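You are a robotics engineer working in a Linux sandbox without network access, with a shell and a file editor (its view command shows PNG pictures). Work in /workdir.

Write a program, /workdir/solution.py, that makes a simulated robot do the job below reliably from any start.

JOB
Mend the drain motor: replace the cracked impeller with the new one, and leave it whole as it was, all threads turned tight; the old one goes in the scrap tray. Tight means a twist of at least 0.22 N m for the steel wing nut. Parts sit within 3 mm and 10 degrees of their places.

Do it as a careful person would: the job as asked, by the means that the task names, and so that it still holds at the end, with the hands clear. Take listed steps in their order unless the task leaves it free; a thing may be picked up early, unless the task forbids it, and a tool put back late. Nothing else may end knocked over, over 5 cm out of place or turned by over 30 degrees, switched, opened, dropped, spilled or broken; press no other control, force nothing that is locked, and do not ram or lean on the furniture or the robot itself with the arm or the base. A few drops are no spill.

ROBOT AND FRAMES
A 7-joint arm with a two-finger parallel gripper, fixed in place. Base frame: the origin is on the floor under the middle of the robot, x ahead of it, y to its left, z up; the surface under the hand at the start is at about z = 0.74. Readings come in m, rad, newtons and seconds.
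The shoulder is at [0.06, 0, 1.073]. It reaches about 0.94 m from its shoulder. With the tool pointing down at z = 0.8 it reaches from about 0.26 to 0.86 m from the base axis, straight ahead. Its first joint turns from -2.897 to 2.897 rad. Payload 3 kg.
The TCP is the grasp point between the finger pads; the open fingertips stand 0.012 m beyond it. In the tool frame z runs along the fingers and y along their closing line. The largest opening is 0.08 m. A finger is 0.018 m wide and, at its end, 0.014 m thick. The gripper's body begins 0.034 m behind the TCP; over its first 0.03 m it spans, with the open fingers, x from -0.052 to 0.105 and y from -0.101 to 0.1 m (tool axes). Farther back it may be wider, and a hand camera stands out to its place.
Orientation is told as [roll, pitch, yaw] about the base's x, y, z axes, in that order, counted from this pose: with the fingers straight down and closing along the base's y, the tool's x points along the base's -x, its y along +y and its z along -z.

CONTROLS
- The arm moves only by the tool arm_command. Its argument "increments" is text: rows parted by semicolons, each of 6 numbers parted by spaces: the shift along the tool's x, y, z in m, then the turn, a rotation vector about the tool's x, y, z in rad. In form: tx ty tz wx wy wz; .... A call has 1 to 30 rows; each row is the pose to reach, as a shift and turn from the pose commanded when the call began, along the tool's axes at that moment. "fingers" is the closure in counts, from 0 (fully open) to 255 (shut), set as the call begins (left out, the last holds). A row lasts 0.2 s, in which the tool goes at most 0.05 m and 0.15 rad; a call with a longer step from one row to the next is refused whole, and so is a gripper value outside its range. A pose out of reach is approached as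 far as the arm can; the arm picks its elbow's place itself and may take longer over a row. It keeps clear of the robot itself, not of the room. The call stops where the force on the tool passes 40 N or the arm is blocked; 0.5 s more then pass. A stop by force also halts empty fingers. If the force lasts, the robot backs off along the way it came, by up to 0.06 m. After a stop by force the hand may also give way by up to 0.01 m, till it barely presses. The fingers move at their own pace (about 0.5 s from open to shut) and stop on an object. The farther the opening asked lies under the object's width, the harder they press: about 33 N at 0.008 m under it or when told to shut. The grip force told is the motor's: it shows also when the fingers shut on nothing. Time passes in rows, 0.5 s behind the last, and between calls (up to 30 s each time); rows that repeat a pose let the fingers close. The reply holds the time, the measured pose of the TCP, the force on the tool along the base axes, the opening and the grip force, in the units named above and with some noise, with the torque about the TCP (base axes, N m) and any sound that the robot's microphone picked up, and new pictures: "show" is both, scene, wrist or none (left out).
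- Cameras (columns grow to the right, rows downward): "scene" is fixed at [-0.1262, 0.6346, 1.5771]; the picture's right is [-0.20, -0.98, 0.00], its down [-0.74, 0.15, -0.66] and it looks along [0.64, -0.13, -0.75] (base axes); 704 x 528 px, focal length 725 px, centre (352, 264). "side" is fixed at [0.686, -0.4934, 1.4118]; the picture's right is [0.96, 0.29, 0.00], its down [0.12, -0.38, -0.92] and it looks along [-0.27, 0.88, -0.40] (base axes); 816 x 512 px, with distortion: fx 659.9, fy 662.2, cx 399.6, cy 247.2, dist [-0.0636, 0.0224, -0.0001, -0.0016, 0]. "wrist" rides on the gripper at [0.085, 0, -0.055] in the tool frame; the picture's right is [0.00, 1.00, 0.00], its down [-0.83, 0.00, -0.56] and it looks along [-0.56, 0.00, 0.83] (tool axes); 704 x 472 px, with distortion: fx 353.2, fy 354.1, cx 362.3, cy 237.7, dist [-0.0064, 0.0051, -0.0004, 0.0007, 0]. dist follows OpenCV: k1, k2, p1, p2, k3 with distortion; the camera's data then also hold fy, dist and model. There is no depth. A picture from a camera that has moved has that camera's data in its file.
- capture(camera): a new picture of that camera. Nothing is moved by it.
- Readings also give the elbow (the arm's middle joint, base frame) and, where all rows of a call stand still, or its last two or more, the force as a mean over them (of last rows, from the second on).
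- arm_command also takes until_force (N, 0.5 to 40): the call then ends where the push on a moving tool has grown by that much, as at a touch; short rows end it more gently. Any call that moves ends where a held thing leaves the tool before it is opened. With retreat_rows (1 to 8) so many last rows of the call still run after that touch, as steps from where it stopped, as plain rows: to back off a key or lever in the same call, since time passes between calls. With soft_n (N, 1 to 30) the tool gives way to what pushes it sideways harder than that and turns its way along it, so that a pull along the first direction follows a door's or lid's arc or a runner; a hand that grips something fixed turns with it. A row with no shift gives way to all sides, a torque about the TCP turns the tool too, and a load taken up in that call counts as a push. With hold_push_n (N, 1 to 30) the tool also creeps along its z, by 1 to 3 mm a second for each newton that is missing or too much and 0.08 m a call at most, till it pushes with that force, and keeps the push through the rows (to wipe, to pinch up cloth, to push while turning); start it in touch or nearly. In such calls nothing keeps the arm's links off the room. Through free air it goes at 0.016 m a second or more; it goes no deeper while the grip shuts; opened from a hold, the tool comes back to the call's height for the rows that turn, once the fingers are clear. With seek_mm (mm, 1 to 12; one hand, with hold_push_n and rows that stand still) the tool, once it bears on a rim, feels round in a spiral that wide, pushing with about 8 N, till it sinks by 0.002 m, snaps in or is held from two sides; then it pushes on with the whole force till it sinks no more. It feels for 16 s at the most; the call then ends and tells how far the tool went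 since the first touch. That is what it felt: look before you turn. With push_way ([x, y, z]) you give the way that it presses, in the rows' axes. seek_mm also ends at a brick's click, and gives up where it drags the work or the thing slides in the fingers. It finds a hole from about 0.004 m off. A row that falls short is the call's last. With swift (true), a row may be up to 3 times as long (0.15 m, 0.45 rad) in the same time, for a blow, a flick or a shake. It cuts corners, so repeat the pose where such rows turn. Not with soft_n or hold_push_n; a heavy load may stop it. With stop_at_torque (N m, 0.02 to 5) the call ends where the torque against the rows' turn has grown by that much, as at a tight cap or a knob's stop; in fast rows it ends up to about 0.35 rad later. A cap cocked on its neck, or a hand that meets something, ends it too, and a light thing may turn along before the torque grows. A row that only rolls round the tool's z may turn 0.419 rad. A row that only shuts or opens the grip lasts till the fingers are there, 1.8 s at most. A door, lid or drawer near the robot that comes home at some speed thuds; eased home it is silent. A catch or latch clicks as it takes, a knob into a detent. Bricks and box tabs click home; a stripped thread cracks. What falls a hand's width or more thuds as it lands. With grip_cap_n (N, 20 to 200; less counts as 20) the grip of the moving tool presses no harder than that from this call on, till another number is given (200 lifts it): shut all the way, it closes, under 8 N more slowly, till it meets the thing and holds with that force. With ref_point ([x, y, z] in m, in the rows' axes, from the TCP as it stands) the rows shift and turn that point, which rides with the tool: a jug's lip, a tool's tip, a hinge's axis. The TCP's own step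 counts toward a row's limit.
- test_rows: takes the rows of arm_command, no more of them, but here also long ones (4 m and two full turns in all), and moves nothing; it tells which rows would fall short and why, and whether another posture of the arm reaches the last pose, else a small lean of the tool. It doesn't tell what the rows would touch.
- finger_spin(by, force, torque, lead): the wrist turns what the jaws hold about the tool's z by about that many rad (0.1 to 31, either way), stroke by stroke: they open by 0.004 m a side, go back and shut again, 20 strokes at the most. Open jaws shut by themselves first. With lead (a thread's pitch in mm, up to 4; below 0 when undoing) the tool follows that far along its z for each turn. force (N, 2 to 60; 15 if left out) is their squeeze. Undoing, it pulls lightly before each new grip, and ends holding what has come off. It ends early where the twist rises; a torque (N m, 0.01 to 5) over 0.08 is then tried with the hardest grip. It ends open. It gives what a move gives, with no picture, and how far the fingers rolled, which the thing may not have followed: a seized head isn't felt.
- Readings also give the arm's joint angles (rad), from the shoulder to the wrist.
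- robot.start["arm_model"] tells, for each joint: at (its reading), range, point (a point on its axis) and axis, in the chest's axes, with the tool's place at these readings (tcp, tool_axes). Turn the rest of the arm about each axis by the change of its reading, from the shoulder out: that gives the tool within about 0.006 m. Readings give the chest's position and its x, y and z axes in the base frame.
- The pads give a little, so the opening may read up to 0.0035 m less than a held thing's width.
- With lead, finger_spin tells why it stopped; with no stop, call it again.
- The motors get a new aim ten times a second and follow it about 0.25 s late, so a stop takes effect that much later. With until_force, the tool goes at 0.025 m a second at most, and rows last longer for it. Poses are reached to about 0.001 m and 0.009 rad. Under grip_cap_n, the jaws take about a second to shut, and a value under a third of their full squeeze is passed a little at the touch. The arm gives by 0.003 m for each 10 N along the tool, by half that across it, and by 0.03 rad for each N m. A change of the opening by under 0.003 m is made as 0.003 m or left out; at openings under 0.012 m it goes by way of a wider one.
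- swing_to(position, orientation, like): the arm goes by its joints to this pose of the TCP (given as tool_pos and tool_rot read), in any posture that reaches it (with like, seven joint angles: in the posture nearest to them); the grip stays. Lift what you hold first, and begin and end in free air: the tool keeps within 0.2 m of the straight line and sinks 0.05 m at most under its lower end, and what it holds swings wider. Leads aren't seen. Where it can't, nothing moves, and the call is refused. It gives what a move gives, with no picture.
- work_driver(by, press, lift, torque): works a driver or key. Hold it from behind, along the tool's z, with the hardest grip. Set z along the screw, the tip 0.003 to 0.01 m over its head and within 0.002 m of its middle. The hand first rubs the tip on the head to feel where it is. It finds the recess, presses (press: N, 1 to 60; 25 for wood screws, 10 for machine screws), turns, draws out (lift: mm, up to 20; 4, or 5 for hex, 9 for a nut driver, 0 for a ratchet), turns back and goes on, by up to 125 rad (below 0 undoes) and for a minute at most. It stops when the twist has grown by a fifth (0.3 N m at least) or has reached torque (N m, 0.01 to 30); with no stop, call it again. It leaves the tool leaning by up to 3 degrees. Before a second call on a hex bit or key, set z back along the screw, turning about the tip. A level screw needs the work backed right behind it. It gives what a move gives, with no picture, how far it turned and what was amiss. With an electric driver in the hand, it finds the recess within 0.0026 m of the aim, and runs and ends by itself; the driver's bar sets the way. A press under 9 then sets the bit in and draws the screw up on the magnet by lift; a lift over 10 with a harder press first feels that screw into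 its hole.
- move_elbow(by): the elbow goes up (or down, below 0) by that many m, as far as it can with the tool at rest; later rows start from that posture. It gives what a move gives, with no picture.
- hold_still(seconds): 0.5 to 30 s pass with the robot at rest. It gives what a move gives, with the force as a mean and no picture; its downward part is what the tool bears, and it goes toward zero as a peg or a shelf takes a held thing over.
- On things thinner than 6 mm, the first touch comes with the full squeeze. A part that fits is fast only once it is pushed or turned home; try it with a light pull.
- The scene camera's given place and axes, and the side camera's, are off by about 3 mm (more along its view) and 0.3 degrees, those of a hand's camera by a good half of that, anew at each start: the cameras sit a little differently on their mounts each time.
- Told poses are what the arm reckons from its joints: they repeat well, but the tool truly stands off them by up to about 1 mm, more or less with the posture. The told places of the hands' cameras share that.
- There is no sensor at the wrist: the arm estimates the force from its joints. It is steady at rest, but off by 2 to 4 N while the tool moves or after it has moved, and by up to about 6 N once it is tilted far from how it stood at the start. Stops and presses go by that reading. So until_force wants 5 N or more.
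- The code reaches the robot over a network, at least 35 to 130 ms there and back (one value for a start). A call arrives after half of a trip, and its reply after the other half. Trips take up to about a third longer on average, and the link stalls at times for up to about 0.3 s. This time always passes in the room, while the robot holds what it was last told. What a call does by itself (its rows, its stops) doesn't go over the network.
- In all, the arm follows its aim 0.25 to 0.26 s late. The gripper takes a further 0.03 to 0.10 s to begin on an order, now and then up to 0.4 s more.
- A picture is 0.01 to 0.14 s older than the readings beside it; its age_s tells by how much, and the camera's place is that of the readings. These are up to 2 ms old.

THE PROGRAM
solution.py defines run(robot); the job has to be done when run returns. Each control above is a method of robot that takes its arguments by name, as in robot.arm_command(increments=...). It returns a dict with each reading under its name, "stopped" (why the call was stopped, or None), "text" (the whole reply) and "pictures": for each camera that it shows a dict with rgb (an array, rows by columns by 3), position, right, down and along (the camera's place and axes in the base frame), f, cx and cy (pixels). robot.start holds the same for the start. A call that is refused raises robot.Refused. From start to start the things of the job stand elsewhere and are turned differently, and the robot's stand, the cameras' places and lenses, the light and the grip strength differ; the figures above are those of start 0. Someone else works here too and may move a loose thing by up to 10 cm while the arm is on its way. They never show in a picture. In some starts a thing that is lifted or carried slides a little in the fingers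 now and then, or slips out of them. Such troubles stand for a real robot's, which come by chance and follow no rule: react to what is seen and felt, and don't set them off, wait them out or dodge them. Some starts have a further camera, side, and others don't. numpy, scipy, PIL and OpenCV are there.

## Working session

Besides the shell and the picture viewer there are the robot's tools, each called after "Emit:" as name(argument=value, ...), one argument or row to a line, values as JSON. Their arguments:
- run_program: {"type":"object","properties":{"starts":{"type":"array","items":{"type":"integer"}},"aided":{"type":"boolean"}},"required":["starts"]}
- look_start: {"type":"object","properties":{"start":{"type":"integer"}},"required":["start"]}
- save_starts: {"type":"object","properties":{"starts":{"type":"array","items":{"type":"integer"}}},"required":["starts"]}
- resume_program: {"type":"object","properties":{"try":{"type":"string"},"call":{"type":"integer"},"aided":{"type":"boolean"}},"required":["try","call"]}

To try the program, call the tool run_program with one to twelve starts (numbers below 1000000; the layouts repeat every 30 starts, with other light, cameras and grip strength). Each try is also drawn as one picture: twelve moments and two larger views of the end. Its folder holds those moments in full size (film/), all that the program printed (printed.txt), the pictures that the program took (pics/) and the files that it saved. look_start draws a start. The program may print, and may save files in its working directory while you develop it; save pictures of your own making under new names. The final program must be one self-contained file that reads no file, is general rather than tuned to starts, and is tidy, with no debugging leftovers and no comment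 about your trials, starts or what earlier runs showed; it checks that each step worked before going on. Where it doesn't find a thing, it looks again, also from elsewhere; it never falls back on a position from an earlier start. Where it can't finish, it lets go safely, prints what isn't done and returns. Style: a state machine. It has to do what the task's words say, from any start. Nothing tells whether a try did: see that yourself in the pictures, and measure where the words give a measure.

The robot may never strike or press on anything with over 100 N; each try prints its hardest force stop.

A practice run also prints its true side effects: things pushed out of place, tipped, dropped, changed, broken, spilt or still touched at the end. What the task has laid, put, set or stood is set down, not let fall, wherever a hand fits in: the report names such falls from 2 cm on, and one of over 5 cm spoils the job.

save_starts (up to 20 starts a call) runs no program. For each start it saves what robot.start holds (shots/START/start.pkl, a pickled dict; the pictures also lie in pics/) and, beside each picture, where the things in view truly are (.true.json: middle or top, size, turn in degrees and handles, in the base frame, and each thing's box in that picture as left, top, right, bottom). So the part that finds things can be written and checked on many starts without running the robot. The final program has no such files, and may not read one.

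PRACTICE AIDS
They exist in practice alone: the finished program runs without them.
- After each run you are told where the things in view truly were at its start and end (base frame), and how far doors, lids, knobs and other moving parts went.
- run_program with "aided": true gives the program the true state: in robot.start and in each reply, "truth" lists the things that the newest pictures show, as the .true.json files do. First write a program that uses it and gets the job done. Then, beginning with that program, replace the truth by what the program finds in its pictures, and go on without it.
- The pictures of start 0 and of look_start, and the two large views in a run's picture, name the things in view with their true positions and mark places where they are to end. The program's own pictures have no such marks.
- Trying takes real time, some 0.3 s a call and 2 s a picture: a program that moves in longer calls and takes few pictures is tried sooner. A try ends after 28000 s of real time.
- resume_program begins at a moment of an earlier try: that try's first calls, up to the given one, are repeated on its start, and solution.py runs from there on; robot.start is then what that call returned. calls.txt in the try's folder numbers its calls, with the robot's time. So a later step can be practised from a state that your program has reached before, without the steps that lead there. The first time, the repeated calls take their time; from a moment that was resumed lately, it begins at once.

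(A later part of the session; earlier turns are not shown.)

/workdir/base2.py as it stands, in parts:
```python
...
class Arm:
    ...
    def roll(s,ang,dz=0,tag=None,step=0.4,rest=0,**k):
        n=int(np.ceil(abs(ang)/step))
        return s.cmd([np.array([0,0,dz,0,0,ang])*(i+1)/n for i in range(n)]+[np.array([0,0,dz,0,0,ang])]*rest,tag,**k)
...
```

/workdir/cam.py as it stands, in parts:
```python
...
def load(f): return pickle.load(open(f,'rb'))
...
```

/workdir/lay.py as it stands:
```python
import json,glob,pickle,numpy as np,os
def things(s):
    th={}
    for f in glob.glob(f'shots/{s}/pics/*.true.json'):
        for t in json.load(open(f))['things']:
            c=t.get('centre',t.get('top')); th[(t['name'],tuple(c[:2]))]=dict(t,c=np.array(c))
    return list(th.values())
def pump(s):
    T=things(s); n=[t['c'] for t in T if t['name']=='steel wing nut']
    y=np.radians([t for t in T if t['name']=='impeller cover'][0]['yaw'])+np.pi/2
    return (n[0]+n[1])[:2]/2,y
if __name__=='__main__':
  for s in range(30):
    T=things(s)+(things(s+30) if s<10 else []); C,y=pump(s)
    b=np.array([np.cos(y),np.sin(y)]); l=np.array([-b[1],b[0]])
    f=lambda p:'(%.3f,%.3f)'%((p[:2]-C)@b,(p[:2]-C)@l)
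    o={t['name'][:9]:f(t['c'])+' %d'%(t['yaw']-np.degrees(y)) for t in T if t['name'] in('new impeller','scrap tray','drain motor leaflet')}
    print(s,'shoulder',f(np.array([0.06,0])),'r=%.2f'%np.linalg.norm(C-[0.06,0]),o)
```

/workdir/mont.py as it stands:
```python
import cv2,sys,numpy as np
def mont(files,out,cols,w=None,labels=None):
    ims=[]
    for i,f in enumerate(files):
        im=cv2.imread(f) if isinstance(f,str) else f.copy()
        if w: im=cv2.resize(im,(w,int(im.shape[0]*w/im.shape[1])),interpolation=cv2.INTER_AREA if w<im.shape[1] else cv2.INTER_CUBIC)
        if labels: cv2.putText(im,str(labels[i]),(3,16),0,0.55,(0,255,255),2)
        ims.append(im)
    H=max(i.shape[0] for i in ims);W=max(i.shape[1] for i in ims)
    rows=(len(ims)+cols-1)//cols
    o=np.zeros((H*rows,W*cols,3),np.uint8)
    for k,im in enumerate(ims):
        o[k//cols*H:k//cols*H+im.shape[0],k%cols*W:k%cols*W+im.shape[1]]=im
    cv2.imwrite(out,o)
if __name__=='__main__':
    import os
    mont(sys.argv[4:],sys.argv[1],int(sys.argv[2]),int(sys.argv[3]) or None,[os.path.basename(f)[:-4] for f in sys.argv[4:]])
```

View /workdir/v/a.png

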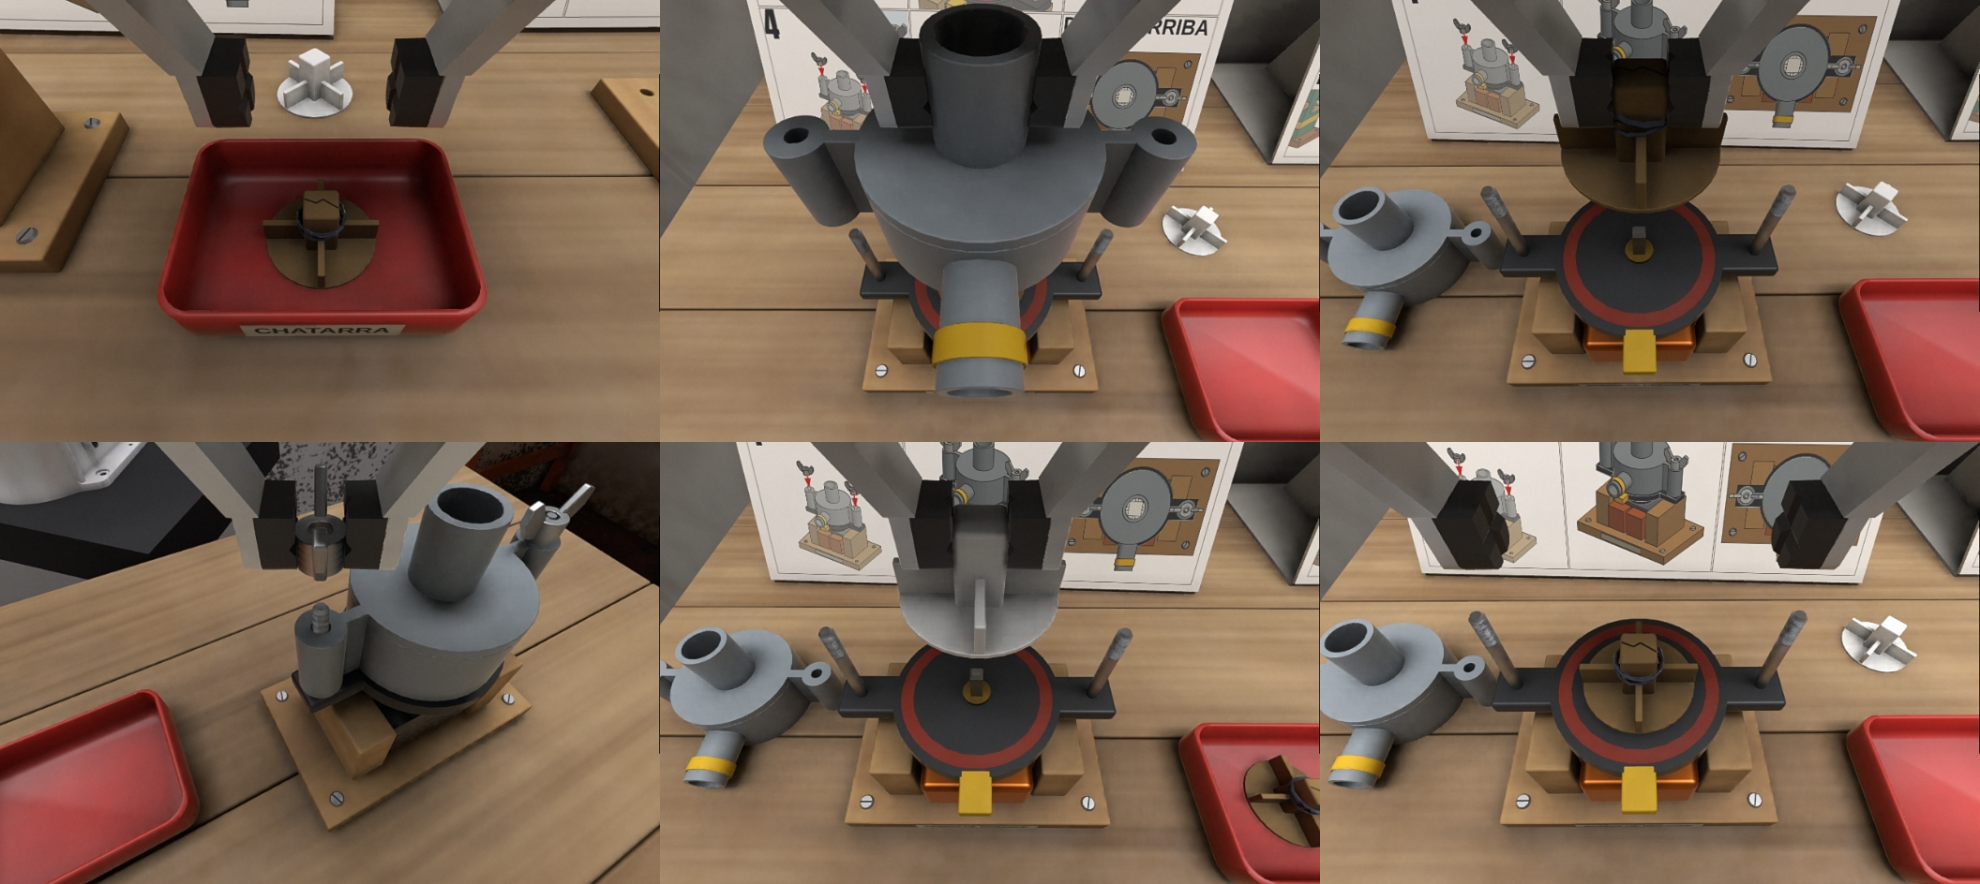

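```bash
cd /workdir && cat > src/b_geom.py <<'E'


# ---------------------------------------------------------------- geometry

def pose(position=(0.0, 0.0, 0.0), yaw=0.0, rotvec=None):
    """A 4 x 4 pose from a position and either a yaw or a rotation vector."""
    matrix = np.eye(4)
    matrix[:3, :3] = Rotation.from_rotvec(yaw * UP if rotvec is None else rotvec).as_matrix()
    matrix[:3, 3] = position
    return matrix


def apply(matrix, points):
    return np.asarray(points) @ matrix[:3, :3].T + matrix[:3, 3]


def shifted(matrix, shift):
    return pose(shift) @ matrix


def nudged(matrix, change):
    """The pose shifted by change[:3] and turned in place by change[3:], in base axes."""
    result = pose(rotvec=change[3:]) @ matrix
    result[:3, 3] = matrix[:3, 3] + change[:3]
    return result


def turn_of(matrix):
    return Rotation.from_matrix(matrix[:3, :3]).as_rotvec()


def yaw_of(matrix):
    return np.arctan2(matrix[1, 0], matrix[0, 0])


def tilt_of(matrix):
    return np.arccos(np.clip(matrix[2, 2], -1, 1))


def apart(first, second):
    """The level distance between two poses."""
    return np.linalg.norm(first[:2, 3] - second[:2, 3])


def wrap(angle, period=2 * np.pi):
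    return (angle + period / 2) % period - period / 2


def unit(vectors):
    return vectors / np.maximum(np.linalg.norm(vectors, axis=-1, keepdims=True), 1e-12)


def grid(centre, radius, step):
    """Level points in a circle round a centre."""
    line = np.arange(-np.floor(radius / step), np.floor(radius / step) + 1) * step
    points = np.stack(np.meshgrid(line, line, [0.0]), axis=-1).reshape(-1, 3)
    return points[np.linalg.norm(points, axis=1) <= radius] + [centre[0], centre[1], 0.0]


class Prism:
    """A convex outline drawn out along one axis; lengths are given in mm."""

    def __init__(self, outline, low, high, axis=2, tint=0, smooth=False, drawn=True):
        outline = np.asarray(outline, float) * MM
        order = np.roll([0, 1, 2], axis + 1)
        count = len(outline)
        bottom = np.c_[outline, np.full(count, low * MM)]
        top = np.c_[outline, np.full(count, high * MM)]
        side = np.roll(outline, -1, axis=0) - outline
        outward = np.c_[unit(np.c_[side[:, 1], -side[:, 0]]), np.zeros(count)]
        caps = np.tile(UP, (count, 1))
        self.corners = np.r_[bottom, top][:, order]
        self.normals = np.r_[outward, [UP, -UP]][:, order]
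        self.offsets = np.r_[np.sum(outward * bottom, axis=1), high * MM, -low * MM]
        self.starts = np.r_[top, bottom, bottom][:, order]
        self.ends = np.r_[np.roll(top, -1, axis=0), np.roll(bottom, -1, axis=0), top][:, order]
        self.faces = np.stack([np.r_[outward, outward, outward][:, order],
                               np.r_[caps, -caps, np.roll(outward, 1, axis=0)][:, order]])
        self.sharp = np.r_[np.ones(2 * count, bool), np.full(count, not smooth)]
        self.flat, self.tint, self.drawn = high == low, tint, drawn

    def samples(self, spacing):
        """Points along the edges with their tangents, their two faces and their kind."""
        edges = np.arange(len(self.starts) // (3 if self.flat else 1))
        along = self.ends - self.starts
        counts = np.maximum(1, np.round(np.linalg.norm(along[edges], axis=1) / spacing)).astype(int)
        index = np.repeat(edges, counts)
        share = np.concatenate([(np.arange(count) + 0.5) / count for count in counts])
        points = self.starts[index] + share[:, None] * along[index]
        inner = points + 0.2 * (self.corners.mean(axis=0) - points)
        return (points, unit(along[index]), self.faces[0, index], self.faces[1, index],
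                self.sharp[index], inner, np.full(len(index), self.tint))

    def blocks(self, eye, points):
        """Which of the points this prism hides from the eye."""
        rate = (points - eye) @ self.normals.T
        room = self.offsets - 0.25 * MM - self.normals @ eye
        cut = room / np.where(np.abs(rate) < 1e-12, 1e-12, rate)
        enter = np.where(rate < 0, cut, 0.0).max(axis=1)
        leave = np.where(rate < 0, 1.0, cut).min(axis=1)
        return enter < np.minimum(leave, 1.0)

    def distance(self, points):
        """A lower bound of the points' distance from the prism, below 0 inside it."""
        return (points @ self.normals.T - self.offsets).max(axis=-1)


def box(x, y, z, **options):
    return Prism([(x[0], y[0]), (x[1], y[0]), (x[1], y[1]), (x[0], y[1])], *z, **options)


def rod(radius, low, high, at=(0, 0), **options):
    angles = np.linspace(0, 2 * np.pi, 32 if radius > 8 else 20, endpoint=False)
    return Prism(at + radius * np.c_[np.cos(angles), np.sin(angles)], low, high, smooth=True, **options)


def disc(radius, height, at=(0, 0), **options):
    return rod(radius, height, height, at, **options)


def mirrored(outline):
    return (np.asarray(outline) * [-1, 1])[::-1]


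class Shape:
    """A rigid part made of prisms, with sample points along its edges."""

    def __init__(self, prisms, spacing):
        self.solids = [prism for prism in prisms if not prism.flat]
        drawn = [prism.samples(spacing * MM) for prism in prisms if prism.drawn]
        (self.points, self.tangents, self.left, self.right,
         self.sharp, self.inner, self.tints) = map(np.concatenate, zip(*drawn))
        self.corners = np.concatenate([solid.corners for solid in self.solids])
        frame = np.concatenate([self.corners, *(solid.samples(4 * MM)[0] for solid in self.solids)])
        self.frame = frame[np.unique(np.round(frame / (3 * MM)), axis=0, return_index=True)[1]]
        self.low, self.high = self.corners.min(axis=0), self.corners.max(axis=0)
        self.radius = np.linalg.norm(self.high - self.low) / 2

    def hides(self, placed, eye, points):
        back = np.linalg.inv(placed)
        eye, points = apply(back, eye), apply(back, points)
        return np.any([solid.blocks(eye, points) for solid in self.solids], axis=0)

    def distance(self, placed, points, limit=0.05):
        """Each point's distance from the part, as far as the limit."""
        points = apply(np.linalg.inv(placed), points)
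        near = np.all((points > self.low - limit) & (points < self.high + limit), axis=1)
        result = np.full(len(points), limit)
        if near.any():
            result[near] = np.minimum(limit, np.min([solid.distance(points[near]) for solid in self.solids], axis=0))
        return result

    def facing_edges(self, placed, eye):
        """Indices of the edge samples that are creases or contours as seen from the eye."""
        towards = apply(np.linalg.inv(placed), eye) - self.points
        left = np.sum(towards * self.left, axis=1) > 0
        right = np.sum(towards * self.right, axis=1) > 0
        return np.flatnonzero(np.where(self.sharp, left | right, left != right))


def gap(movers, obstacles, limit=0.03):
    """The least distance between two lists of (shape, pose), as far as the limit."""
    least = limit
    for shape, placed in movers:
        for other, where in obstacles:
            near = other.distance(where, apply(placed, shape.frame), limit).min()
            if near < limit or shape.radius > other.radius:
                least = min(least, near, shape.distance(placed, apply(where, other.frame), limit).min())
    return least
E
cat > src/c_models.py <<'E'


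# ------------------------------------------------------------------ models
# The pump's frame: origin under the shaft on the bench, x away from the outlet.

GREY, RED, YELLOW, BROWN = 1, 2, 4, 8
SIDES = (1, -1)
PLATE_TOP, STUD_SPACING, STUD_TOP, SHAFT_FOOT, SHAFT_TOP, COVER_HEIGHT = 84, 58, 132.7, 86, 103.5, 38


def stand_prisms():
    prisms = [box((-48, 48), (-80, 80), (0, 12.4)), box((-38, 33), (-31, 31), (12, 60), drawn=False),
              rod(42, 76, PLATE_TOP), disc(31.8, 84.3), disc(38.2, 84.3), disc(7.2, SHAFT_FOOT),
              box((-3, 3), (-3, 3), (SHAFT_FOOT, SHAFT_TOP)), box((-56, -39), (-7, 7), (77, PLATE_TOP), tint=YELLOW)]
    for side in SIDES:
        prisms += [disc(3.6, 12.9, (37.7, side * 69)), disc(3.6, 12.9, (-37.7, side * 69)),
                   box((-33.4, 33.4), sorted((side * 30.7, side * 54.8)), (12.4, 61)),
                   box((-10.4, 10.4), sorted((side * 38, side * 68.2)), (76, PLATE_TOP)),
                   rod(2.9, PLATE_TOP, STUD_TOP, (0, side * STUD_SPACING))]
    return prisms


def cover_prisms(foot=0):
    top = foot + COVER_HEIGHT - 0.3
    prisms = [rod(39, foot, top, tint=GREY), rod(14.3, top, foot + 70, tint=GREY), disc(10.9, foot + 70),
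              rod(11.1, -70, -36, (0, foot + 18), axis=0), rod(12.1, -64, -56, (0, foot + 18), axis=0, tint=YELLOW)]
    for side in SIDES:
        prisms += [rod(9.9, foot, top, (0, side * STUD_SPACING), tint=GREY), disc(3.7, top, (0, side * STUD_SPACING)),
                   box((-3, 3), sorted((side * 37, side * 50)), (foot, top))]
    return prisms


def nut_prisms():
    wing = [(6.2, 1.7), (12.6, 3.7), (18.9, 12.1), (19.1, 21), (14.2, 21), (5.6, 11)]
    return [rod(7.3, 0, 10.9, tint=GREY), disc(3.5, 10.9),
            Prism(wing, -1.4, 1.4, axis=0), Prism(mirrored(wing), -1.4, 1.4, axis=0)]


def impeller_prisms(tint):
    prisms = [rod(26, 0, 2.2, tint=tint), box((-7.2, 7.2), (-7.2, 7.2), (2.2, 28), tint=tint)]
    for side in SIDES:
        span = sorted((side * 7.2, side * 25.8))
        prisms += [box(span, (-1.4, 1.4), (2.2, 14.3)), box((-1.4, 1.4), span, (2.2, 14.3))]
    return prisms


def tray_prisms():
    def rim(half_x, half_y, radius):
        angles = (np.arange(4)[:, None] + np.linspace(0, 1, 4)).ravel() * np.pi / 2
        corners = np.repeat([(1, 1), (-1, 1), (-1, -1), (1, -1)], 4, axis=0) * [half_x - radius, half_y - radius]
        return Prism(corners + radius * np.c_[np.cos(angles), np.sin(angles)], 27, 27, tint=RED)

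    prisms = [rim(60, 45, 12), box((-60, 60), (-45, 45), (0, 4), drawn=False)]
    for side in SIDES:
        prisms += [box(sorted((side * 55, side * 60)), (-45, 45), (0, 26), drawn=False),
                   box((-60, 60), sorted((side * 40, side * 45)), (0, 26), drawn=False)]
    return prisms


def finger_prisms(pad=0):
    return [box((-9 - pad, 9 + pad), (0, 14 + pad), (-9 - pad, 12 + pad)),
            Prism([(0, -9), (9, -36), (27 + pad, -36), (15 + pad, -5)], -10 - pad, 10 + pad, axis=0)]


STAND = Shape(stand_prisms(), 3)
COVER = Shape(cover_prisms(), 3)
PUMP = Shape(stand_prisms() + cover_prisms(PLATE_TOP), 3)
NUT = Shape(nut_prisms(), 1)
OLD_IMPELLER = Shape(impeller_prisms(BROWN), 2)
NEW_IMPELLER = Shape(impeller_prisms(GREY), 2)
TRAY = Shape(tray_prisms(), 3)
LEAFLET = Shape([Prism([(0, 0), (265, 136), (0, 193)], -210, 210, axis=1, tint=GREY)], 6)
FINGER = Shape(finger_prisms(), 4)
FINGER_SHADOW = Shape(finger_prisms(1), 4)
HAND = Shape([box((-21, 21), (-103, 103), (-60, -34)), box((-32, 32), (-103, 103), (-125, -50)),
              box((-52, -30), (-17, 17), (-85, -45)), box((68, 105), (-13, 13), (-83, -42)),
              box((30, 90), (-13, 13), (-105, -70)), box((-40, 40), (0, 90), (-150, -115)),
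              rod(48, -260, -105)], 4)
E
cat > src/d_view.py <<'E'


# ------------------------------------------------------------------ vision

class View:
    """One picture, freed of distortion, with its camera, its edges and its colours."""

    BINS = 12
    EDGE = 0.02

    def __init__(self, picture, mount=np.eye(4), blockers=()):
        self.focal = np.array([picture["f"], picture.get("fy", picture["f"])])
        self.centre = np.array([picture["cx"], picture["cy"]]) - 0.5
        lens = np.array([[self.focal[0], 0, self.centre[0]], [0, self.focal[1], self.centre[1]], [0, 0, 1]])
        rgb = np.asarray(picture["rgb"], np.float32)
        self.size = np.array(rgb.shape[1::-1])
        maps = cv2.initUndistortRectifyMap(lens, np.array(picture.get("dist", np.zeros(5)), float),
                                           None, lens, rgb.shape[1::-1], cv2.CV_32FC1)
        rgb = cv2.remap(rgb, *maps, cv2.INTER_CUBIC, borderMode=cv2.BORDER_REPLICATE)
        self.rgb = cv2.GaussianBlur(np.clip(rgb, 0, 255), (0, 0), 0.8)
        self.told = pose(picture["position"])
        self.told[:3, :3] = np.array([picture["right"], picture["down"], picture["along"]]).T
        self.camera = self.told @ mount
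        self.blockers = list(blockers)
        tone = np.log(self.rgb + 30)
        self.dx = cv2.Sobel(tone, cv2.CV_32F, 1, 0, scale=1 / 8)
        self.dy = cv2.Sobel(tone, cv2.CV_32F, 0, 1, scale=1 / 8)
        red, green, blue = np.moveaxis(np.log(self.rgb + 4), -1, 0)
        warm, sandy = red - green, green - blue
        self.tints = (GREY * ((warm + sandy < 0.27) & (np.abs(warm) < 0.2)) + RED * (warm > 0.55)
                      + YELLOW * ((sandy > 0.5) & (warm < 0.4) & (warm > 0) & (sandy > 2 * warm))
                      + BROWN * ((warm > 0.07) & (warm < 0.5) & (sandy > 0.14))).astype(np.uint8)
        self._responses = {}

    @property
    def eye(self):
        return self.camera[:3, 3]

    def project(self, points, camera=None):
        camera = self.camera if camera is None else camera
        local = (points - camera[:3, 3]) @ camera[:3, :3]
        return self.centre + self.focal * local[..., :2] / np.maximum(local[..., 2:], 1e-3)

    def scale(self, point):
        """Pixels per metre at a point."""
        return self.focal[0] / max((point - self.eye) @ self.camera[:3, 2], 0.03)

    def inside(self, pixels, border=3):
        return np.all((pixels >= border) & (pixels < self.size - 1 - border), axis=-1)

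    def cells(self, pixels):
        column, row = np.moveaxis(np.clip(np.round(pixels), 0, self.size - 1).astype(int), -1, 0)
        return row, column

    def shows(self, points, blockers=()):
        """Which points lie in the picture and are not hidden."""
        seen = self.inside(self.project(points))
        for shape, where in (*self.blockers, *blockers):
            seen[seen] = ~shape.hides(where, self.eye, points[seen])
        return seen

    def outline(self, shape, placed, blockers=(), most=600):
        """The part's visible edge samples: their indices, pixels and normals, and the share in view."""
        index = shape.facing_edges(placed, self.eye)
        index = index[np.linspace(0, len(index) - 1, min(len(index), most)).astype(int)]
        index = index[~shape.hides(placed, self.eye, apply(placed, shape.points[index]))]
        seen = self.shows(apply(placed, shape.points[index]), blockers)
        index = index[seen]
        pixels = self.project(apply(placed, shape.points[index]))
        along = unit(self.project(apply(placed, shape.points[index] + 0.1 * MM * shape.tangents[index])) - pixels)
        return index, pixels, np.c_[-along[:, 1], along[:, 0]], seen.sum() / max(len(seen), 1)

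    def responses(self, slack):
        """For each edge direction, how much it stands out within so many pixels."""
        if slack not in self._responses:
            xx, xy, yy = (np.mean(a * b, axis=2) for a, b in ((self.dx, self.dx), (self.dx, self.dy), (self.dy, self.dy)))
            strength = np.sqrt(xx + yy)
            strength = strength ** 2 / (strength ** 2 + self.EDGE ** 2)
            direction = np.arctan2(2 * xy, xx - yy)
            patch = cv2.getStructuringElement(cv2.MORPH_ELLIPSE, (2 * slack + 1, 2 * slack + 1))
            maps = np.array([cv2.dilate(strength * np.maximum(np.cos(direction - angle), 0) ** 4, patch)
                             for angle in np.arange(self.BINS, dtype=np.float32) * 2 * np.pi / self.BINS])
            self._responses[slack] = maps - 0.7 * maps.mean(axis=0)
        return self._responses[slack]

    def nearest_edges(self, pixels, normals, reach):
        """Offsets along the normals to the likeliest edges, and the trust in each."""
        steps = np.arange(-reach - 1, reach + 1.01, 0.5)
        lines = (pixels[:, None] + steps[:, None] * normals[:, None]).astype(np.float32)
        dx, dy = (cv2.remap(image, lines, None, cv2.INTER_LINEAR) for image in (self.dx, self.dy))
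        nx, ny = normals[:, :1, None], normals[:, 1:, None]
        across = np.sqrt(np.mean((dx * nx + dy * ny) ** 2, axis=2))
        along = np.sqrt(np.mean((dx * ny - dy * nx) ** 2, axis=2))
        before, middle, after = across[:, :-2], across[:, 1:-1], across[:, 2:]
        peak = (middle >= before) & (middle > after) & (middle > 1.5 * along[:, 1:-1])
        strength = peak * middle / (middle + self.EDGE)
        best = np.argmax(strength * np.exp(-0.5 * (steps[1:-1] / reach) ** 2), axis=1)
        at = np.arange(len(pixels)), best
        bend = np.minimum(before[at] - 2 * middle[at] + after[at], -1e-9)
        return steps[1:-1][best] + 0.25 * np.clip((before[at] - after[at]) / bend, -1, 1), strength[at]

    def tint_share(self, shape, index, inner):
        """The share of the part's coloured samples that show their colour at the given points."""
        tints = shape.tints[index]
        hits = (self.tints[self.cells(self.project(inner))] & tints) > 0
        return (hits.sum(axis=-1) + 1) / (np.count_nonzero(tints) + 1)

    def match(self, shape, placed, blockers=()):
        """How well the picture bears out the part at this pose, from 0 to 1."""
        index, pixels, normals, share = self.outline(shape, placed, blockers)
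        if len(index) < 20:
            return 0.0
        leeway = 0.8 + 0.3 * MM * self.scale(placed[:3, 3])
        offsets, trust = self.nearest_edges(pixels, normals, np.ceil(2 * leeway))
        edges = np.mean(np.minimum(trust / 0.4, 1) * np.exp(-0.5 * (offsets / leeway) ** 2))
        return edges * self.tint_share(shape, index, apply(placed, shape.inner[index])) ** 0.5 * min(1, share / 0.4)


def refine(views, shape, placed, spread, slack, blockers=(), mount=None):
    """Fits a part's pose to the edges in the views.

    spread tells how far the pose may be off (shift and turn, base axes) and slack
    how far its edges may be, in metres. With a mount, the hand camera's mount is
    fitted too. Gives the pose and the mount.
    """
    spread = np.r_[spread, MOUNT_SPREAD if mount is not None else np.zeros(6)]
    free = np.flatnonzero(spread)
    change = np.zeros(12)

    def posed(values):
        return nudged(placed, values[:6]), None if mount is None else nudged(mount, values[6:])

    def pixels_of(view, points, values):
        where, mounted = posed(values)
        return view.project(apply(where, points), None if mounted is None else view.told @ mounted)

    for share in (1, 1, 0.5, 0.25, 0, 0):
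        where, mounted = posed(change)
        rows = []
        for view in views:
            if mounted is not None:
                view.camera = view.told @ mounted
            index, pixels, normals, _ = view.outline(shape, where, blockers)
            if len(index):
                reach = np.ceil(max(2, share * slack * view.scale(where[:3, 3])))
                offsets, trust = view.nearest_edges(pixels, normals, reach)
                slopes = [np.sum((pixels_of(view, shape.points[index], change + 1e-6 * step) - pixels) * normals, axis=1)
                          for step in np.eye(12)[free]]
                rows.append((np.transpose(slopes) / 1e-6, offsets, trust, np.full(len(index), reach)))
        if not rows:
            break
        slopes, offsets, trust, reach = map(np.concatenate, zip(*rows))
        step = np.zeros(len(free))
        for width in (1.0, 0.6, 0.4, 0.4, 0.4):
            weights = trust ** 2 / (1 + ((slopes @ step - offsets) / (width * reach)) ** 2) ** 2 / reach ** 2
            step = np.linalg.solve(slopes.T @ (slopes * weights[:, None]) + np.diag(spread[free] ** -2.0),
                                   slopes.T @ (weights * offsets) - change[free] / spread[free] ** 2)
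        change[free] += step
    return posed(change)


def search(view, shape, anchor, rests, centre, radius, blockers=(), tries=6):
    """Looks for a part in a circle; gives (match, pose) pairs, the best first.

    rests are the poses that the part may have, up to a level shift. anchor is a
    point of the part and the colour that the picture must show there.
    """
    step = min(0.07 * shape.radius, 8 * MM)
    spots = grid(centre, radius, step)
    point, tint = anchor
    coloured = cv2.dilate(view.tints & tint, np.ones((3, 3), np.uint8))
    tiles, found = {}, []
    for rest in rests:
        offset = apply(rest, np.asarray(point) * MM)
        level = round(offset[2], 3)
        if level not in tiles:
            likely = spots[coloured[view.cells(view.project(spots + level * UP))] > 0]
            likely = likely[view.shows(likely + level * UP, blockers)]
            tile = np.unique(np.round(likely / (0.25 * (view.eye[2] - level))), axis=0, return_inverse=True)[1].ravel()
            tiles[level] = [likely[tile == number] for number in np.unique(tile)]
        for places in tiles[level]:
            middle = places.mean(axis=0)
            placed = shifted(rest, middle - offset * LEVEL)
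            index, _, normals, _ = view.outline(shape, placed, most=240)
            if len(index) < 20:
                continue
            shifts = (places - middle)[:, None]
            pixels = view.project(apply(placed, shape.points[index]) + shifts)
            bins = np.round(np.arctan2(normals[:, 1], normals[:, 0]) * view.BINS / np.pi).astype(int) % view.BINS
            slack = int(np.clip(np.round(0.8 * step * view.scale(placed[:3, 3])), 1, 8))
            scores = np.mean(view.responses(slack)[(bins, *view.cells(pixels))] * view.inside(pixels), axis=1)
            scores *= view.tint_share(shape, index, apply(placed, shape.inner[index]) + shifts)
            found.append((scores.max(), shifted(placed, shifts[scores.argmax(), 0])))
    chosen = []
    for _, placed in sorted(found, key=lambda pair: -pair[0]):
        if len(chosen) < tries and all(apart(placed, other) > 4 * step or np.linalg.norm(
                turn_of(placed @ np.linalg.inv(other))) > 0.3 for other in chosen):
            chosen.append(placed)
    fitted = [refine([view], shape, placed, ON_A_LEVEL, 2 * step, blockers)[0] for placed in chosen]
    return sorted(((view.match(shape, placed, blockers), placed) for placed in fitted), key=lambda pair: -pair[0])


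def upright(height, period, middle=0.0, step=0.13):
    """Standing poses at this height, for all yaws of one period."""
    count = int(np.ceil(period / step))
    return [pose(height * UP, middle + period * (number / count - 0.5)) for number in range(count)]
E
cat > src/a_head.py <<'E'
"""Mends the drain motor: swaps its cracked impeller for the new one.

The parts are found by matching edge models of them against camera pictures.
A state machine takes the pump apart, changes the impeller and builds the pump
up again; each state checks its result by sight or by feel.
"""
import cv2
import numpy as np
from scipy.spatial.transform import Rotation

MM = 0.001
UP = np.array([0.0, 0.0, 1.0])
LEVEL = np.array([1.0, 1.0, 0.0])
BENCH = 0.74

# How far a pose may be off before a fit: shift along and turn about x, y, z.
ON_A_LEVEL = np.array([0.02, 0.02, 0.0, 0.0, 0.0, 0.3])
MOUNT_SPREAD = np.array([0.003, 0.003, 0.005, 0.005, 0.005, 0.005])
E
cat > lib.py <<'E'
for _f in ('a_head','b_geom','c_models','d_view'): exec(open('/workdir/src/%s.py'%_f).read())
import cam,time,sys
from mont import mont
np.set_printoptions(precision=3,suppress=True,linewidth=200)
def tool(p,rpy):
    T=pose(p); T[:3,:3]=Rotation.from_euler('xyz',rpy).as_matrix()@np.diag([-1.,1,-1]); return T
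def fingers(T,w): return [(FINGER_SHADOW,T@pose((0,w/2,0))),(FINGER_SHADOW,T@pose((0,-w/2,0),np.pi))]
def over(v,items,s=2,pad=15,blockers=(),crop=True,rot=True):
    im=(255*(v.rgb[:,:,::-1]/255.)**0.8).astype(np.uint8); im=cv2.resize(im,None,fx=s,fy=s,interpolation=cv2.INTER_CUBIC); U=[]
    for k,(sh,T) in enumerate(items):
        idx,uv,n,_=v.outline(sh,T,[x for j,x in enumerate(items) if j!=k]+list(blockers)); U.append(uv)
        for u in uv: cv2.circle(im,tuple(np.round(((u+0.5)*s-0.5)*16).astype(int)),14,(0,255,0),-1,cv2.LINE_AA,4)
    U=np.concatenate(U) if U else []
    if crop and len(U):
        lo=np.maximum(U.min(0)-pad,0).astype(int)*s; hi=(U.max(0)+pad).astype(int)*s; im=im[lo[1]:hi[1],lo[0]:hi[0]]
    return cv2.rotate(im,cv2.ROTATE_180) if rot else im
E
cat > t3.py <<'E'
from lib import *
import lay
for s in range(int(sys.argv[1]),int(sys.argv[2])):
    st=cam.load(f'shots/{s}/start.pkl'); C,y=lay.pump(s); out=''
    for c,p in st['pictures'].items():
        t=time.time()
        v=View(p,blockers=fingers(tool(st['tool_pos'],st['tool_rot']),0.08) if c=='wrist' else ())
        r=search(v,PUMP,((-60,0,106),YELLOW),upright(BENCH,2*np.pi),(0.06,0),0.9)
        ok=[np.linalg.norm(T[:2,3]-C)<0.02 and abs(wrap(yaw_of(T)-y))<0.1 for _,T in r]
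        good=max([m for (m,_),o in zip(r,ok) if o],default=0); bad=max([m for (m,_),o in zip(r,ok) if not o],default=0)
        out+=' %s %.2f/%.2f (%.2f) %.0fs'%(c[:3],good,bad,v.outline(PUMP,pose((*C,BENCH),y))[3],time.time()-t)
    print(s,out,flush=True)
E
export OMP_NUM_THREADS=1; python3 t3.py 0 20 > o1 & python3 t3.py 20 40 > o2; wait; cat o1 o2
```

```text
0  sce 0.66/0.23 (1.00) 1s wri 0.60/0.25 (0.85) 1s sid 0.60/0.31 (1.00) 2s
1  sce 0.63/0.23 (1.00) 1s wri 0.00/0.19 (0.00) 1s sid 0.66/0.42 (1.00) 1s
2  sce 0.62/0.36 (1.00) 1s wri 0.50/0.27 (1.00) 1s sid 0.59/0.35 (1.00) 2s
3  sce 0.61/0.32 (1.00) 1s wri 0.00/0.19 (0.00) 1s sid 0.51/0.37 (1.00) 1s
4  sce 0.64/0.37 (1.00) 1s wri 0.54/0.23 (0.90) 1s sid 0.62/0.43 (1.00) 1s
5  sce 0.49/0.28 (1.00) 1s wri 0.58/0.22 (1.00) 1s sid 0.61/0.29 (1.00) 1s
6  sce 0.63/0.34 (1.00) 1s wri 0.00/0.16 (0.43) 2s sid 0.57/0.35 (1.00) 2s
7  sce 0.62/0.30 (1.00) 1s wri 0.00/0.18 (0.00) 2s sid 0.62/0.31 (1.00) 2s
8  sce 0.61/0.24 (1.00) 1s wri 0.61/0.33 (1.00) 2s sid 0.56/0.52 (1.00) 2s
9  sce 0.61/0.43 (1.00) 1s wri 0.00/0.19 (0.29) 1s sid 0.66/0.40 (1.00) 1s
10  sce 0.61/0.30 (1.00) 1s wri 0.00/0.22 (0.00) 1s sid 0.63/0.31 (1.00) 2s
11  sce 0.61/0.25 (1.00) 2s wri 0.00/0.20 (0.57) 1s sid 0.58/0.27 (1.00) 1s
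12  sce 0.62/0.39 (1.00) 2s wri 0.00/0.25 (0.06) 1s sid 0.61/0.33 (1.00) 1s
13  sce 0.60/0.30 (1.00) 1s wri 0.56/0.27 (0.62) 1s sid 0.63/0.38 (1.00) 1s
14  sce 0.63/0.25 (1.00) 1s wri 0.63/0.21 (0.98) 1s sid 0.62/0.27 (1.00) 3s
15  sce 0.63/0.30 (1.00) 1s wri 0.50/0.20 (0.85) 1s sid 0.59/0.37 (1.00) 1s
16  sce 0.65/0.36 (1.00) 2s wri 0.55/0.21 (1.00) 1s sid 0.56/0.41 (1.00) 1s
17  sce 0.65/0.22 (1.00) 1s wri 0.62/0.20 (1.00) 1s sid 0.61/0.35 (1.00) 1s
18  sce 0.58/0.36 (1.00) 2s wri 0.00/0.18 (0.09) 2s sid 0.60/0.28 (1.00) 1s
19  sce 0.67/0.28 (1.00) 1s wri 0.58/0.24 (1.00) 1s sid 0.59/0.43 (1.00) 1s
20  sce 0.66/0.32 (1.00) 1s wri 0.55/0.34 (1.00) 0s sid 0.56/0.37 (1.00) 1s
21  sce 0.64/0.37 (1.00) 1s wri 0.00/0.22 (0.00) 2s sid 0.60/0.38 (1.00) 1s
22  sce 0.65/0.35 (1.00) 1s wri 0.62/0.24 (0.81) 1s sid 0.58/0.45 (1.00) 1s
23  sce 0.66/0.40 (1.00) 1s wri 0.00/0.24 (0.34) 1s sid 0.58/0.47 (1.00) 1s
24  sce 0.67/0.36 (1.00) 1s wri 0.00/0.20 (0.00) 1s sid 0.58/0.38 (1.00) 1s
25  sce 0.63/0.24 (1.00) 1s wri 0.61/0.26 (1.00) 1s sid 0.58/0.40 (1.00) 1s
26  sce 0.61/0.22 (1.00) 1s wri 0.00/0.25 (0.18) 1s sid 0.57/0.44 (1.00) 1s
27  sce 0.61/0.31 (1.00) 1s wri 0.55/0.18 (1.00) 1s sid 0.59/0.38 (1.00) 1s
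28  sce 0.62/0.42 (1.00) 2s wri 0.60/0.31 (1.00) 1s sid 0.56/0.37 (1.00) 2s
29  sce 0.63/0.37 (1.00) 1s wri 0.64/0.32 (1.00) 1s sid 0.57/0.32 (1.00) 2s
30  sce 0.65/0.37 (1.00) 1s wri 0.63/0.22 (1.00) 1s sid 0.58/0.35 (1.00) 1s
31  sce 0.60/0.31 (1.00) 1s wri 0.63/0.29 (1.00) 1s sid 0.58/0.39 (1.00) 2s
32  sce 0.60/0.24 (1.00) 2s wri 0.00/0.19 (0.02) 1s sid 0.60/0.27 (1.00) 1s
33  sce 0.64/0.25 (1.00) 1s wri 0.61/0.22 (1.00) 1s sid 0.61/0.41 (1.00) 2s
34  sce 0.66/0.37 (1.00) 2s wri 0.00/0.25 (0.00) 1s sid 0.60/0.38 (1.00) 2s
35  sce 0.58/0.31 (1.00) 1s wri 0.00/0.22 (0.56) 1s sid 0.62/0.37 (1.00) 3s
36  sce 0.65/0.37 (1.00) 2s wri 0.57/0.25 (0.67) 1s sid 0.53/0.29 (1.00) 1s
37  sce 0.68/0.33 (1.00) 1s wri 0.00/0.22 (0.36) 1s sid 0.60/0.33 (1.00) 3s
38  sce 0.68/0.36 (1.00) 2s wri 0.00/0.23 (0.09) 1s sid 0.61/0.32 (1.00) 1s
39  sce 0.63/0.35 (1.00) 1s wri 0.00/0.22 (0.17) 1s sid 0.61/0.23 (1.00) 2s
```

```bash
cd /workdir && cat > t4.py <<'E'
from lib import *
import lay
for s in range(int(sys.argv[1]),int(sys.argv[2])):
    st=cam.load(f'shots/{s}/start.pkl'); C,y=lay.pump(s); out=''; P=pose((*C,BENCH),y); TH=lay.things(s)
    for c,p in st['pictures'].items():
        if c=='side': continue
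        v=View(p,blockers=fingers(tool(st['tool_pos'],st['tool_rot']),0.08) if c=='wrist' else ())
        out+=' |'+c[:3]
        for name,sh,anc,per in [('scrap tray',TRAY,((0,0,27),RED),np.pi),('new impeller',NEW_IMPELLER,((0,0,20),GREY),np.pi/2)]:
            t=time.time(); th=[x for x in TH if x['name']==name][0]; Tt=pose((*th['c'][:2],BENCH),np.radians(th['yaw']))
            r=search(v,sh,anc,upright(BENCH,per),C,0.42,[(PUMP,P)])
            ok=[apart(T,Tt)<0.015 and abs(wrap(yaw_of(T)-yaw_of(Tt),per))<0.2 for _,T in r]
            good=max([m for (m,_),o in zip(r,ok) if o],default=0); bad=max([m for (m,_),o in zip(r,ok) if not o],default=0)
            out+=' %.2f/%.2f(%.1f)%.0fs'%(good,bad,v.outline(sh,Tt,[(PUMP,P)])[3],time.time()-t)
        t=time.time()
        r=search(v,LEAFLET,((8,0,12),GREY),upright(BENCH,0.5,y,0.03),apply(P,(0.2,0,0)),0.2,[(PUMP,P)])
        for m,T in r[:1]:
            L=np.linalg.inv(P)@T; out+=' L %.2f (%.3f %.3f %.0f) %.0fs'%(m,L[0,3],L[1,3],np.degrees(yaw_of(L)),time.time()-t)
    print(s,out,flush=True)
E
export OMP_NUM_THREADS=1; python3 t4.py 0 15 > o1 & python3 t4.py 15 30 > o2; wait; cat o1 o2
```

```text
0  |sce 0.80/0.46(1.0)0s 0.68/0.38(0.8)6s L 0.51 (0.150 0.141 5) 1s |wri 0.78/0.36(1.0)0s 0.43/0.42(0.6)3s L 0.57 (0.165 0.009 1) 0s
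1  |sce 0.81/0.65(1.0)0s 0.66/0.42(1.0)8s L 0.56 (0.168 0.003 -2) 1s |wri 0.00/0.04(0.2)0s 0.80/0.52(1.0)2s L 0.66 (0.253 -0.095 0) 0s
2  |sce 0.65/0.41(1.0)1s 0.71/0.48(1.0)8s L 0.44 (0.154 -0.037 -10) 1s |wri 0.58/0.57(1.0)1s 0.59/0.43(1.0)7s L 0.46 (0.170 -0.183 -10) 0s
3  |sce 0.83/0.56(1.0)1s 0.69/0.48(1.0)6s L 0.47 (0.146 0.031 10) 1s |wri 0.00/0.20(0.2)0s 0.72/0.53(1.0)1s
4  |sce 0.76/0.57(1.0)1s 0.70/0.50(1.0)8s L 0.55 (0.173 -0.002 3) 1s |wri 0.91/0.54(1.0)1s 0.60/0.50(1.0)5s L 0.51 (0.143 0.015 0) 0s
5  |sce 0.00/0.20(1.0)0s 0.59/0.43(1.0)16s L 0.52 (0.104 0.030 -3) 1s |wri 0.83/0.54(1.0)1s 0.70/0.71(1.0)9s L 0.81 (0.099 0.035 -3) 0s
6  |sce 0.80/0.65(1.0)1s 0.67/0.40(1.0)8s L 0.68 (0.109 0.028 -3) 1s |wri 0.91/0.59(1.0)1s 0.60/0.56(1.0)3s L 0.46 (0.122 0.040 -2) 0s
7  |sce 0.77/0.73(1.0)0s 0.68/0.56(1.0)7s L 0.55 (0.160 -0.071 0) 1s |wri 0.69/0.57(0.9)0s 0.00/0.29(0.1)1s
8  |sce 0.79/0.52(1.0)1s 0.52/0.40(0.4)7s L 0.53 (0.179 -0.017 -1) 1s |wri 0.71/0.59(1.0)1s 0.66/0.45(1.0)7s L 0.57 (0.170 -0.022 -0) 1s
9  |sce 0.82/0.58(1.0)0s 0.65/0.44(1.0)5s L 0.62 (0.137 0.106 0) 1s |wri 0.77/0.47(1.0)1s 0.61/0.42(1.0)2s L 0.58 (0.174 -0.050 4) 0s
10  |sce 0.85/0.56(1.0)1s 0.78/0.43(1.0)11s L 0.46 (0.111 -0.001 -4) 1s |wri 0.00/0.00(0.0)0s 0.75/0.29(0.8)1s L 0.58 (0.139 -0.190 -0) 0s
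11  |sce 0.67/0.50(1.0)1s 0.72/0.62(1.0)6s L 0.57 (0.130 0.136 1) 1s |wri 0.74/0.35(1.0)0s 0.66/0.54(1.0)4s L 0.74 (0.131 -0.015 1) 1s
12  |sce 0.84/0.49(0.8)0s 0.70/0.34(0.9)7s L 0.55 (0.172 0.137 0) 1s |wri 0.93/0.72(0.6)0s 0.65/0.44(1.0)2s L 0.64 (0.328 -0.116 1) 0s
13  |sce 0.63/0.54(1.0)1s 0.68/0.50(1.0)7s L 0.50 (0.113 0.060 0) 1s |wri 0.62/0.41(1.0)0s 0.68/0.39(1.0)2s L 0.38 (0.129 0.025 0) 0s
14  |sce 0.77/0.58(1.0)1s 0.70/0.45(1.0)7s L 0.37 (0.271 0.060 -11) 1s |wri 0.83/0.49(1.0)1s 0.65/0.43(1.0)5s L 0.38 (0.155 -0.136 -6) 0s
15  |sce 0.82/0.66(1.0)1s 0.74/0.48(1.0)7s L 0.42 (0.175 0.048 -0) 1s |wri 0.91/0.84(0.7)1s 0.65/0.50(1.0)6s L 0.31 (0.185 0.117 -1) 0s
16  |sce 0.78/0.48(1.0)1s 0.69/0.48(1.0)6s L 0.46 (0.172 0.053 3) 1s |wri 0.77/0.54(1.0)1s 0.64/0.48(0.8)6s L 0.54 (0.155 0.043 7) 0s
17  |sce 0.88/0.45(1.0)0s 0.60/0.44(0.8)7s L 0.76 (0.144 0.158 0) 1s |wri 0.75/0.42(1.0)0s 0.60/0.43(0.8)6s L 0.71 (0.170 0.001 0) 0s
18  |sce 0.61/0.59(1.0)0s 0.66/0.43(0.8)7s L 0.54 (0.168 0.142 -2) 1s |wri 0.78/0.53(0.6)0s 0.67/0.55(1.0)3s L 0.74 (0.315 -0.016 -0) 0s
19  |sce 0.89/0.66(1.0)1s 0.73/0.42(1.0)5s L 0.58 (0.181 0.006 -2) 1s |wri 0.82/0.51(1.0)1s 0.58/0.47(1.0)7s L 0.61 (0.178 0.007 -2) 0s
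20  |sce 0.80/0.44(1.0)1s 0.68/0.39(0.9)11s L 0.62 (0.154 -0.053 4) 1s |wri 0.00/0.22(0.0)0s 0.00/0.44(0.0)6s L 0.38 (0.160 -0.110 4) 0s
21  |sce 0.75/0.49(1.0)0s 0.63/0.40(0.8)7s L 0.49 (0.162 -0.043 0) 1s |wri 0.00/0.00(0.0)0s 0.68/0.34(0.9)2s L 0.53 (0.164 -0.102 0) 0s
22  |sce 0.79/0.50(1.0)1s 0.72/0.49(1.0)8s L 0.51 (0.172 0.006 -1) 1s |wri 0.92/0.53(1.0)1s 0.66/0.58(1.0)6s L 0.60 (0.187 -0.141 -8) 0s
23  |sce 0.83/0.42(1.0)0s 0.68/0.45(1.0)7s L 0.54 (0.161 -0.046 3) 1s |wri 0.74/0.50(1.0)0s 0.65/0.44(0.8)4s L 0.55 (0.164 -0.101 3) 0s
24  |sce 0.68/0.64(0.9)0s 0.75/0.51(1.0)6s L 0.57 (0.175 0.014 -1) 1s |wri 0.73/0.43(1.0)0s 0.00/0.36(0.0)2s L 0.65 (0.176 0.006 -1) 0s
25  |sce 0.75/0.47(0.9)0s 0.67/0.38(1.0)9s L 0.51 (0.160 -0.031 -3) 1s |wri 0.79/0.50(1.0)1s 0.82/0.38(1.0)5s L 0.70 (0.155 -0.023 -2) 1s
26  |sce 0.77/0.46(1.0)1s 0.00/0.38(0.3)6s L 0.52 (0.183 -0.001 0) 1s |wri 0.85/0.69(1.0)0s 0.69/0.38(1.0)2s L 0.44 (0.160 -0.187 6) 0s
27  |sce 0.86/0.55(1.0)1s 0.69/0.48(1.0)8s L 0.47 (0.124 -0.056 1) 1s |wri 0.87/0.44(1.0)1s 0.61/0.47(1.0)6s L 0.51 (0.192 -0.205 -3) 0s
28  |sce 0.61/0.61(0.9)0s 0.69/0.40(0.8)7s L 0.55 (0.154 0.027 -0) 1s |wri 0.88/0.55(1.0)1s 0.00/0.33(0.0)6s L 0.59 (0.160 0.029 -0) 0s
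29  |sce 0.64/0.71(1.0)1s 0.72/0.56(1.0)7s L 0.42 (0.161 0.020 2) 1s |wri 0.85/0.50(1.0)1s 0.67/0.48(1.0)7s L 0.62 (0.173 0.022 3) 0s
```

```bash
cd /workdir && cat > t5.py <<'E'
from lib import *
import lay
ims=[]
for s,c in [(5,'wrist'),(5,'scene'),(11,'scene'),(11,'side')]:
    st=cam.load(f'shots/{s}/start.pkl'); TH=lay.things(s); p=st['pictures'][c]
    v=View(p,blockers=fingers(tool(st['tool_pos'],st['tool_rot']),0.08) if c=='wrist' else ())
    th=[x for x in TH if x['name']=='drain motor leaflet'][0]
    T=pose((*th['c'][:2],BENCH),np.radians(th['yaw']+90))@pose((-0.0965,0,0))
    ims.append(over(v,[(LEAFLET,T)],2,rot=c=='wrist'))
d=cam.load('runs/007_start1/scrap.pkl'); M=pose(np.array([.14,1.55,5.6])*MM); v=View(d['pic'],M)
r=search(v,TRAY,((0,0,27),RED),upright(BENCH,np.pi),(0.38,0.31),0.1); print([round(m,2) for m,_ in r]); ims.append(over(v,[(TRAY,r[0][1])],2))
mont(ims,'v/a.png',3)
E
python3 t5.py
```

```text
Traceback (most recent call last):
  File "/workdir/t5.py", line 7, in <module>
    th=[x for x in TH if x['name']=='drain motor leaflet'][0]
       ~~~~~~~~~~~~~~~~~~~~~~~~~~~~~~~~~~~~~~~~~~~~~~~~~~~^^^
IndexError: list index out of range
```

View /workdir/v/a.png

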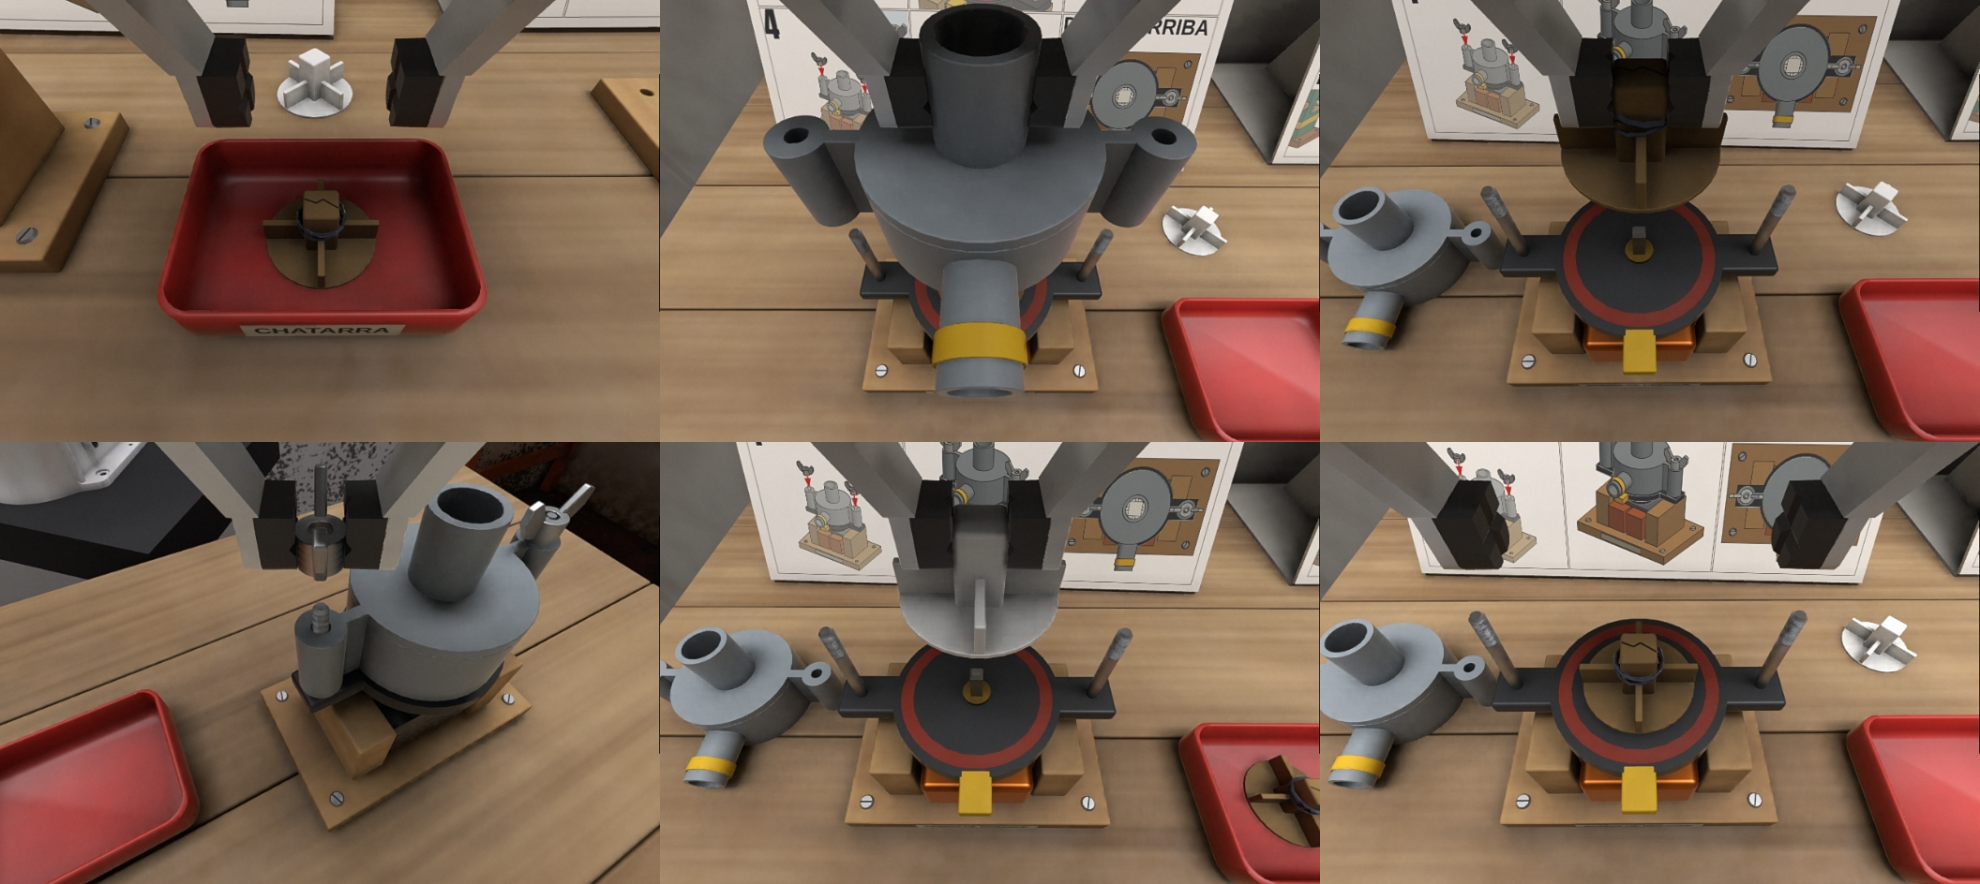

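```bash
cd /workdir && sed -i 's/TH=lay.things(s); p=/TH=lay.things(s)+(lay.things(s+30) if s<10 else []); p=/' t5.py && python3 t5.py
```

```text
[np.float64(0.55), np.float64(0.53), np.float64(0.45), np.float64(0.44), np.float64(0.35), np.float64(0.33)]
```

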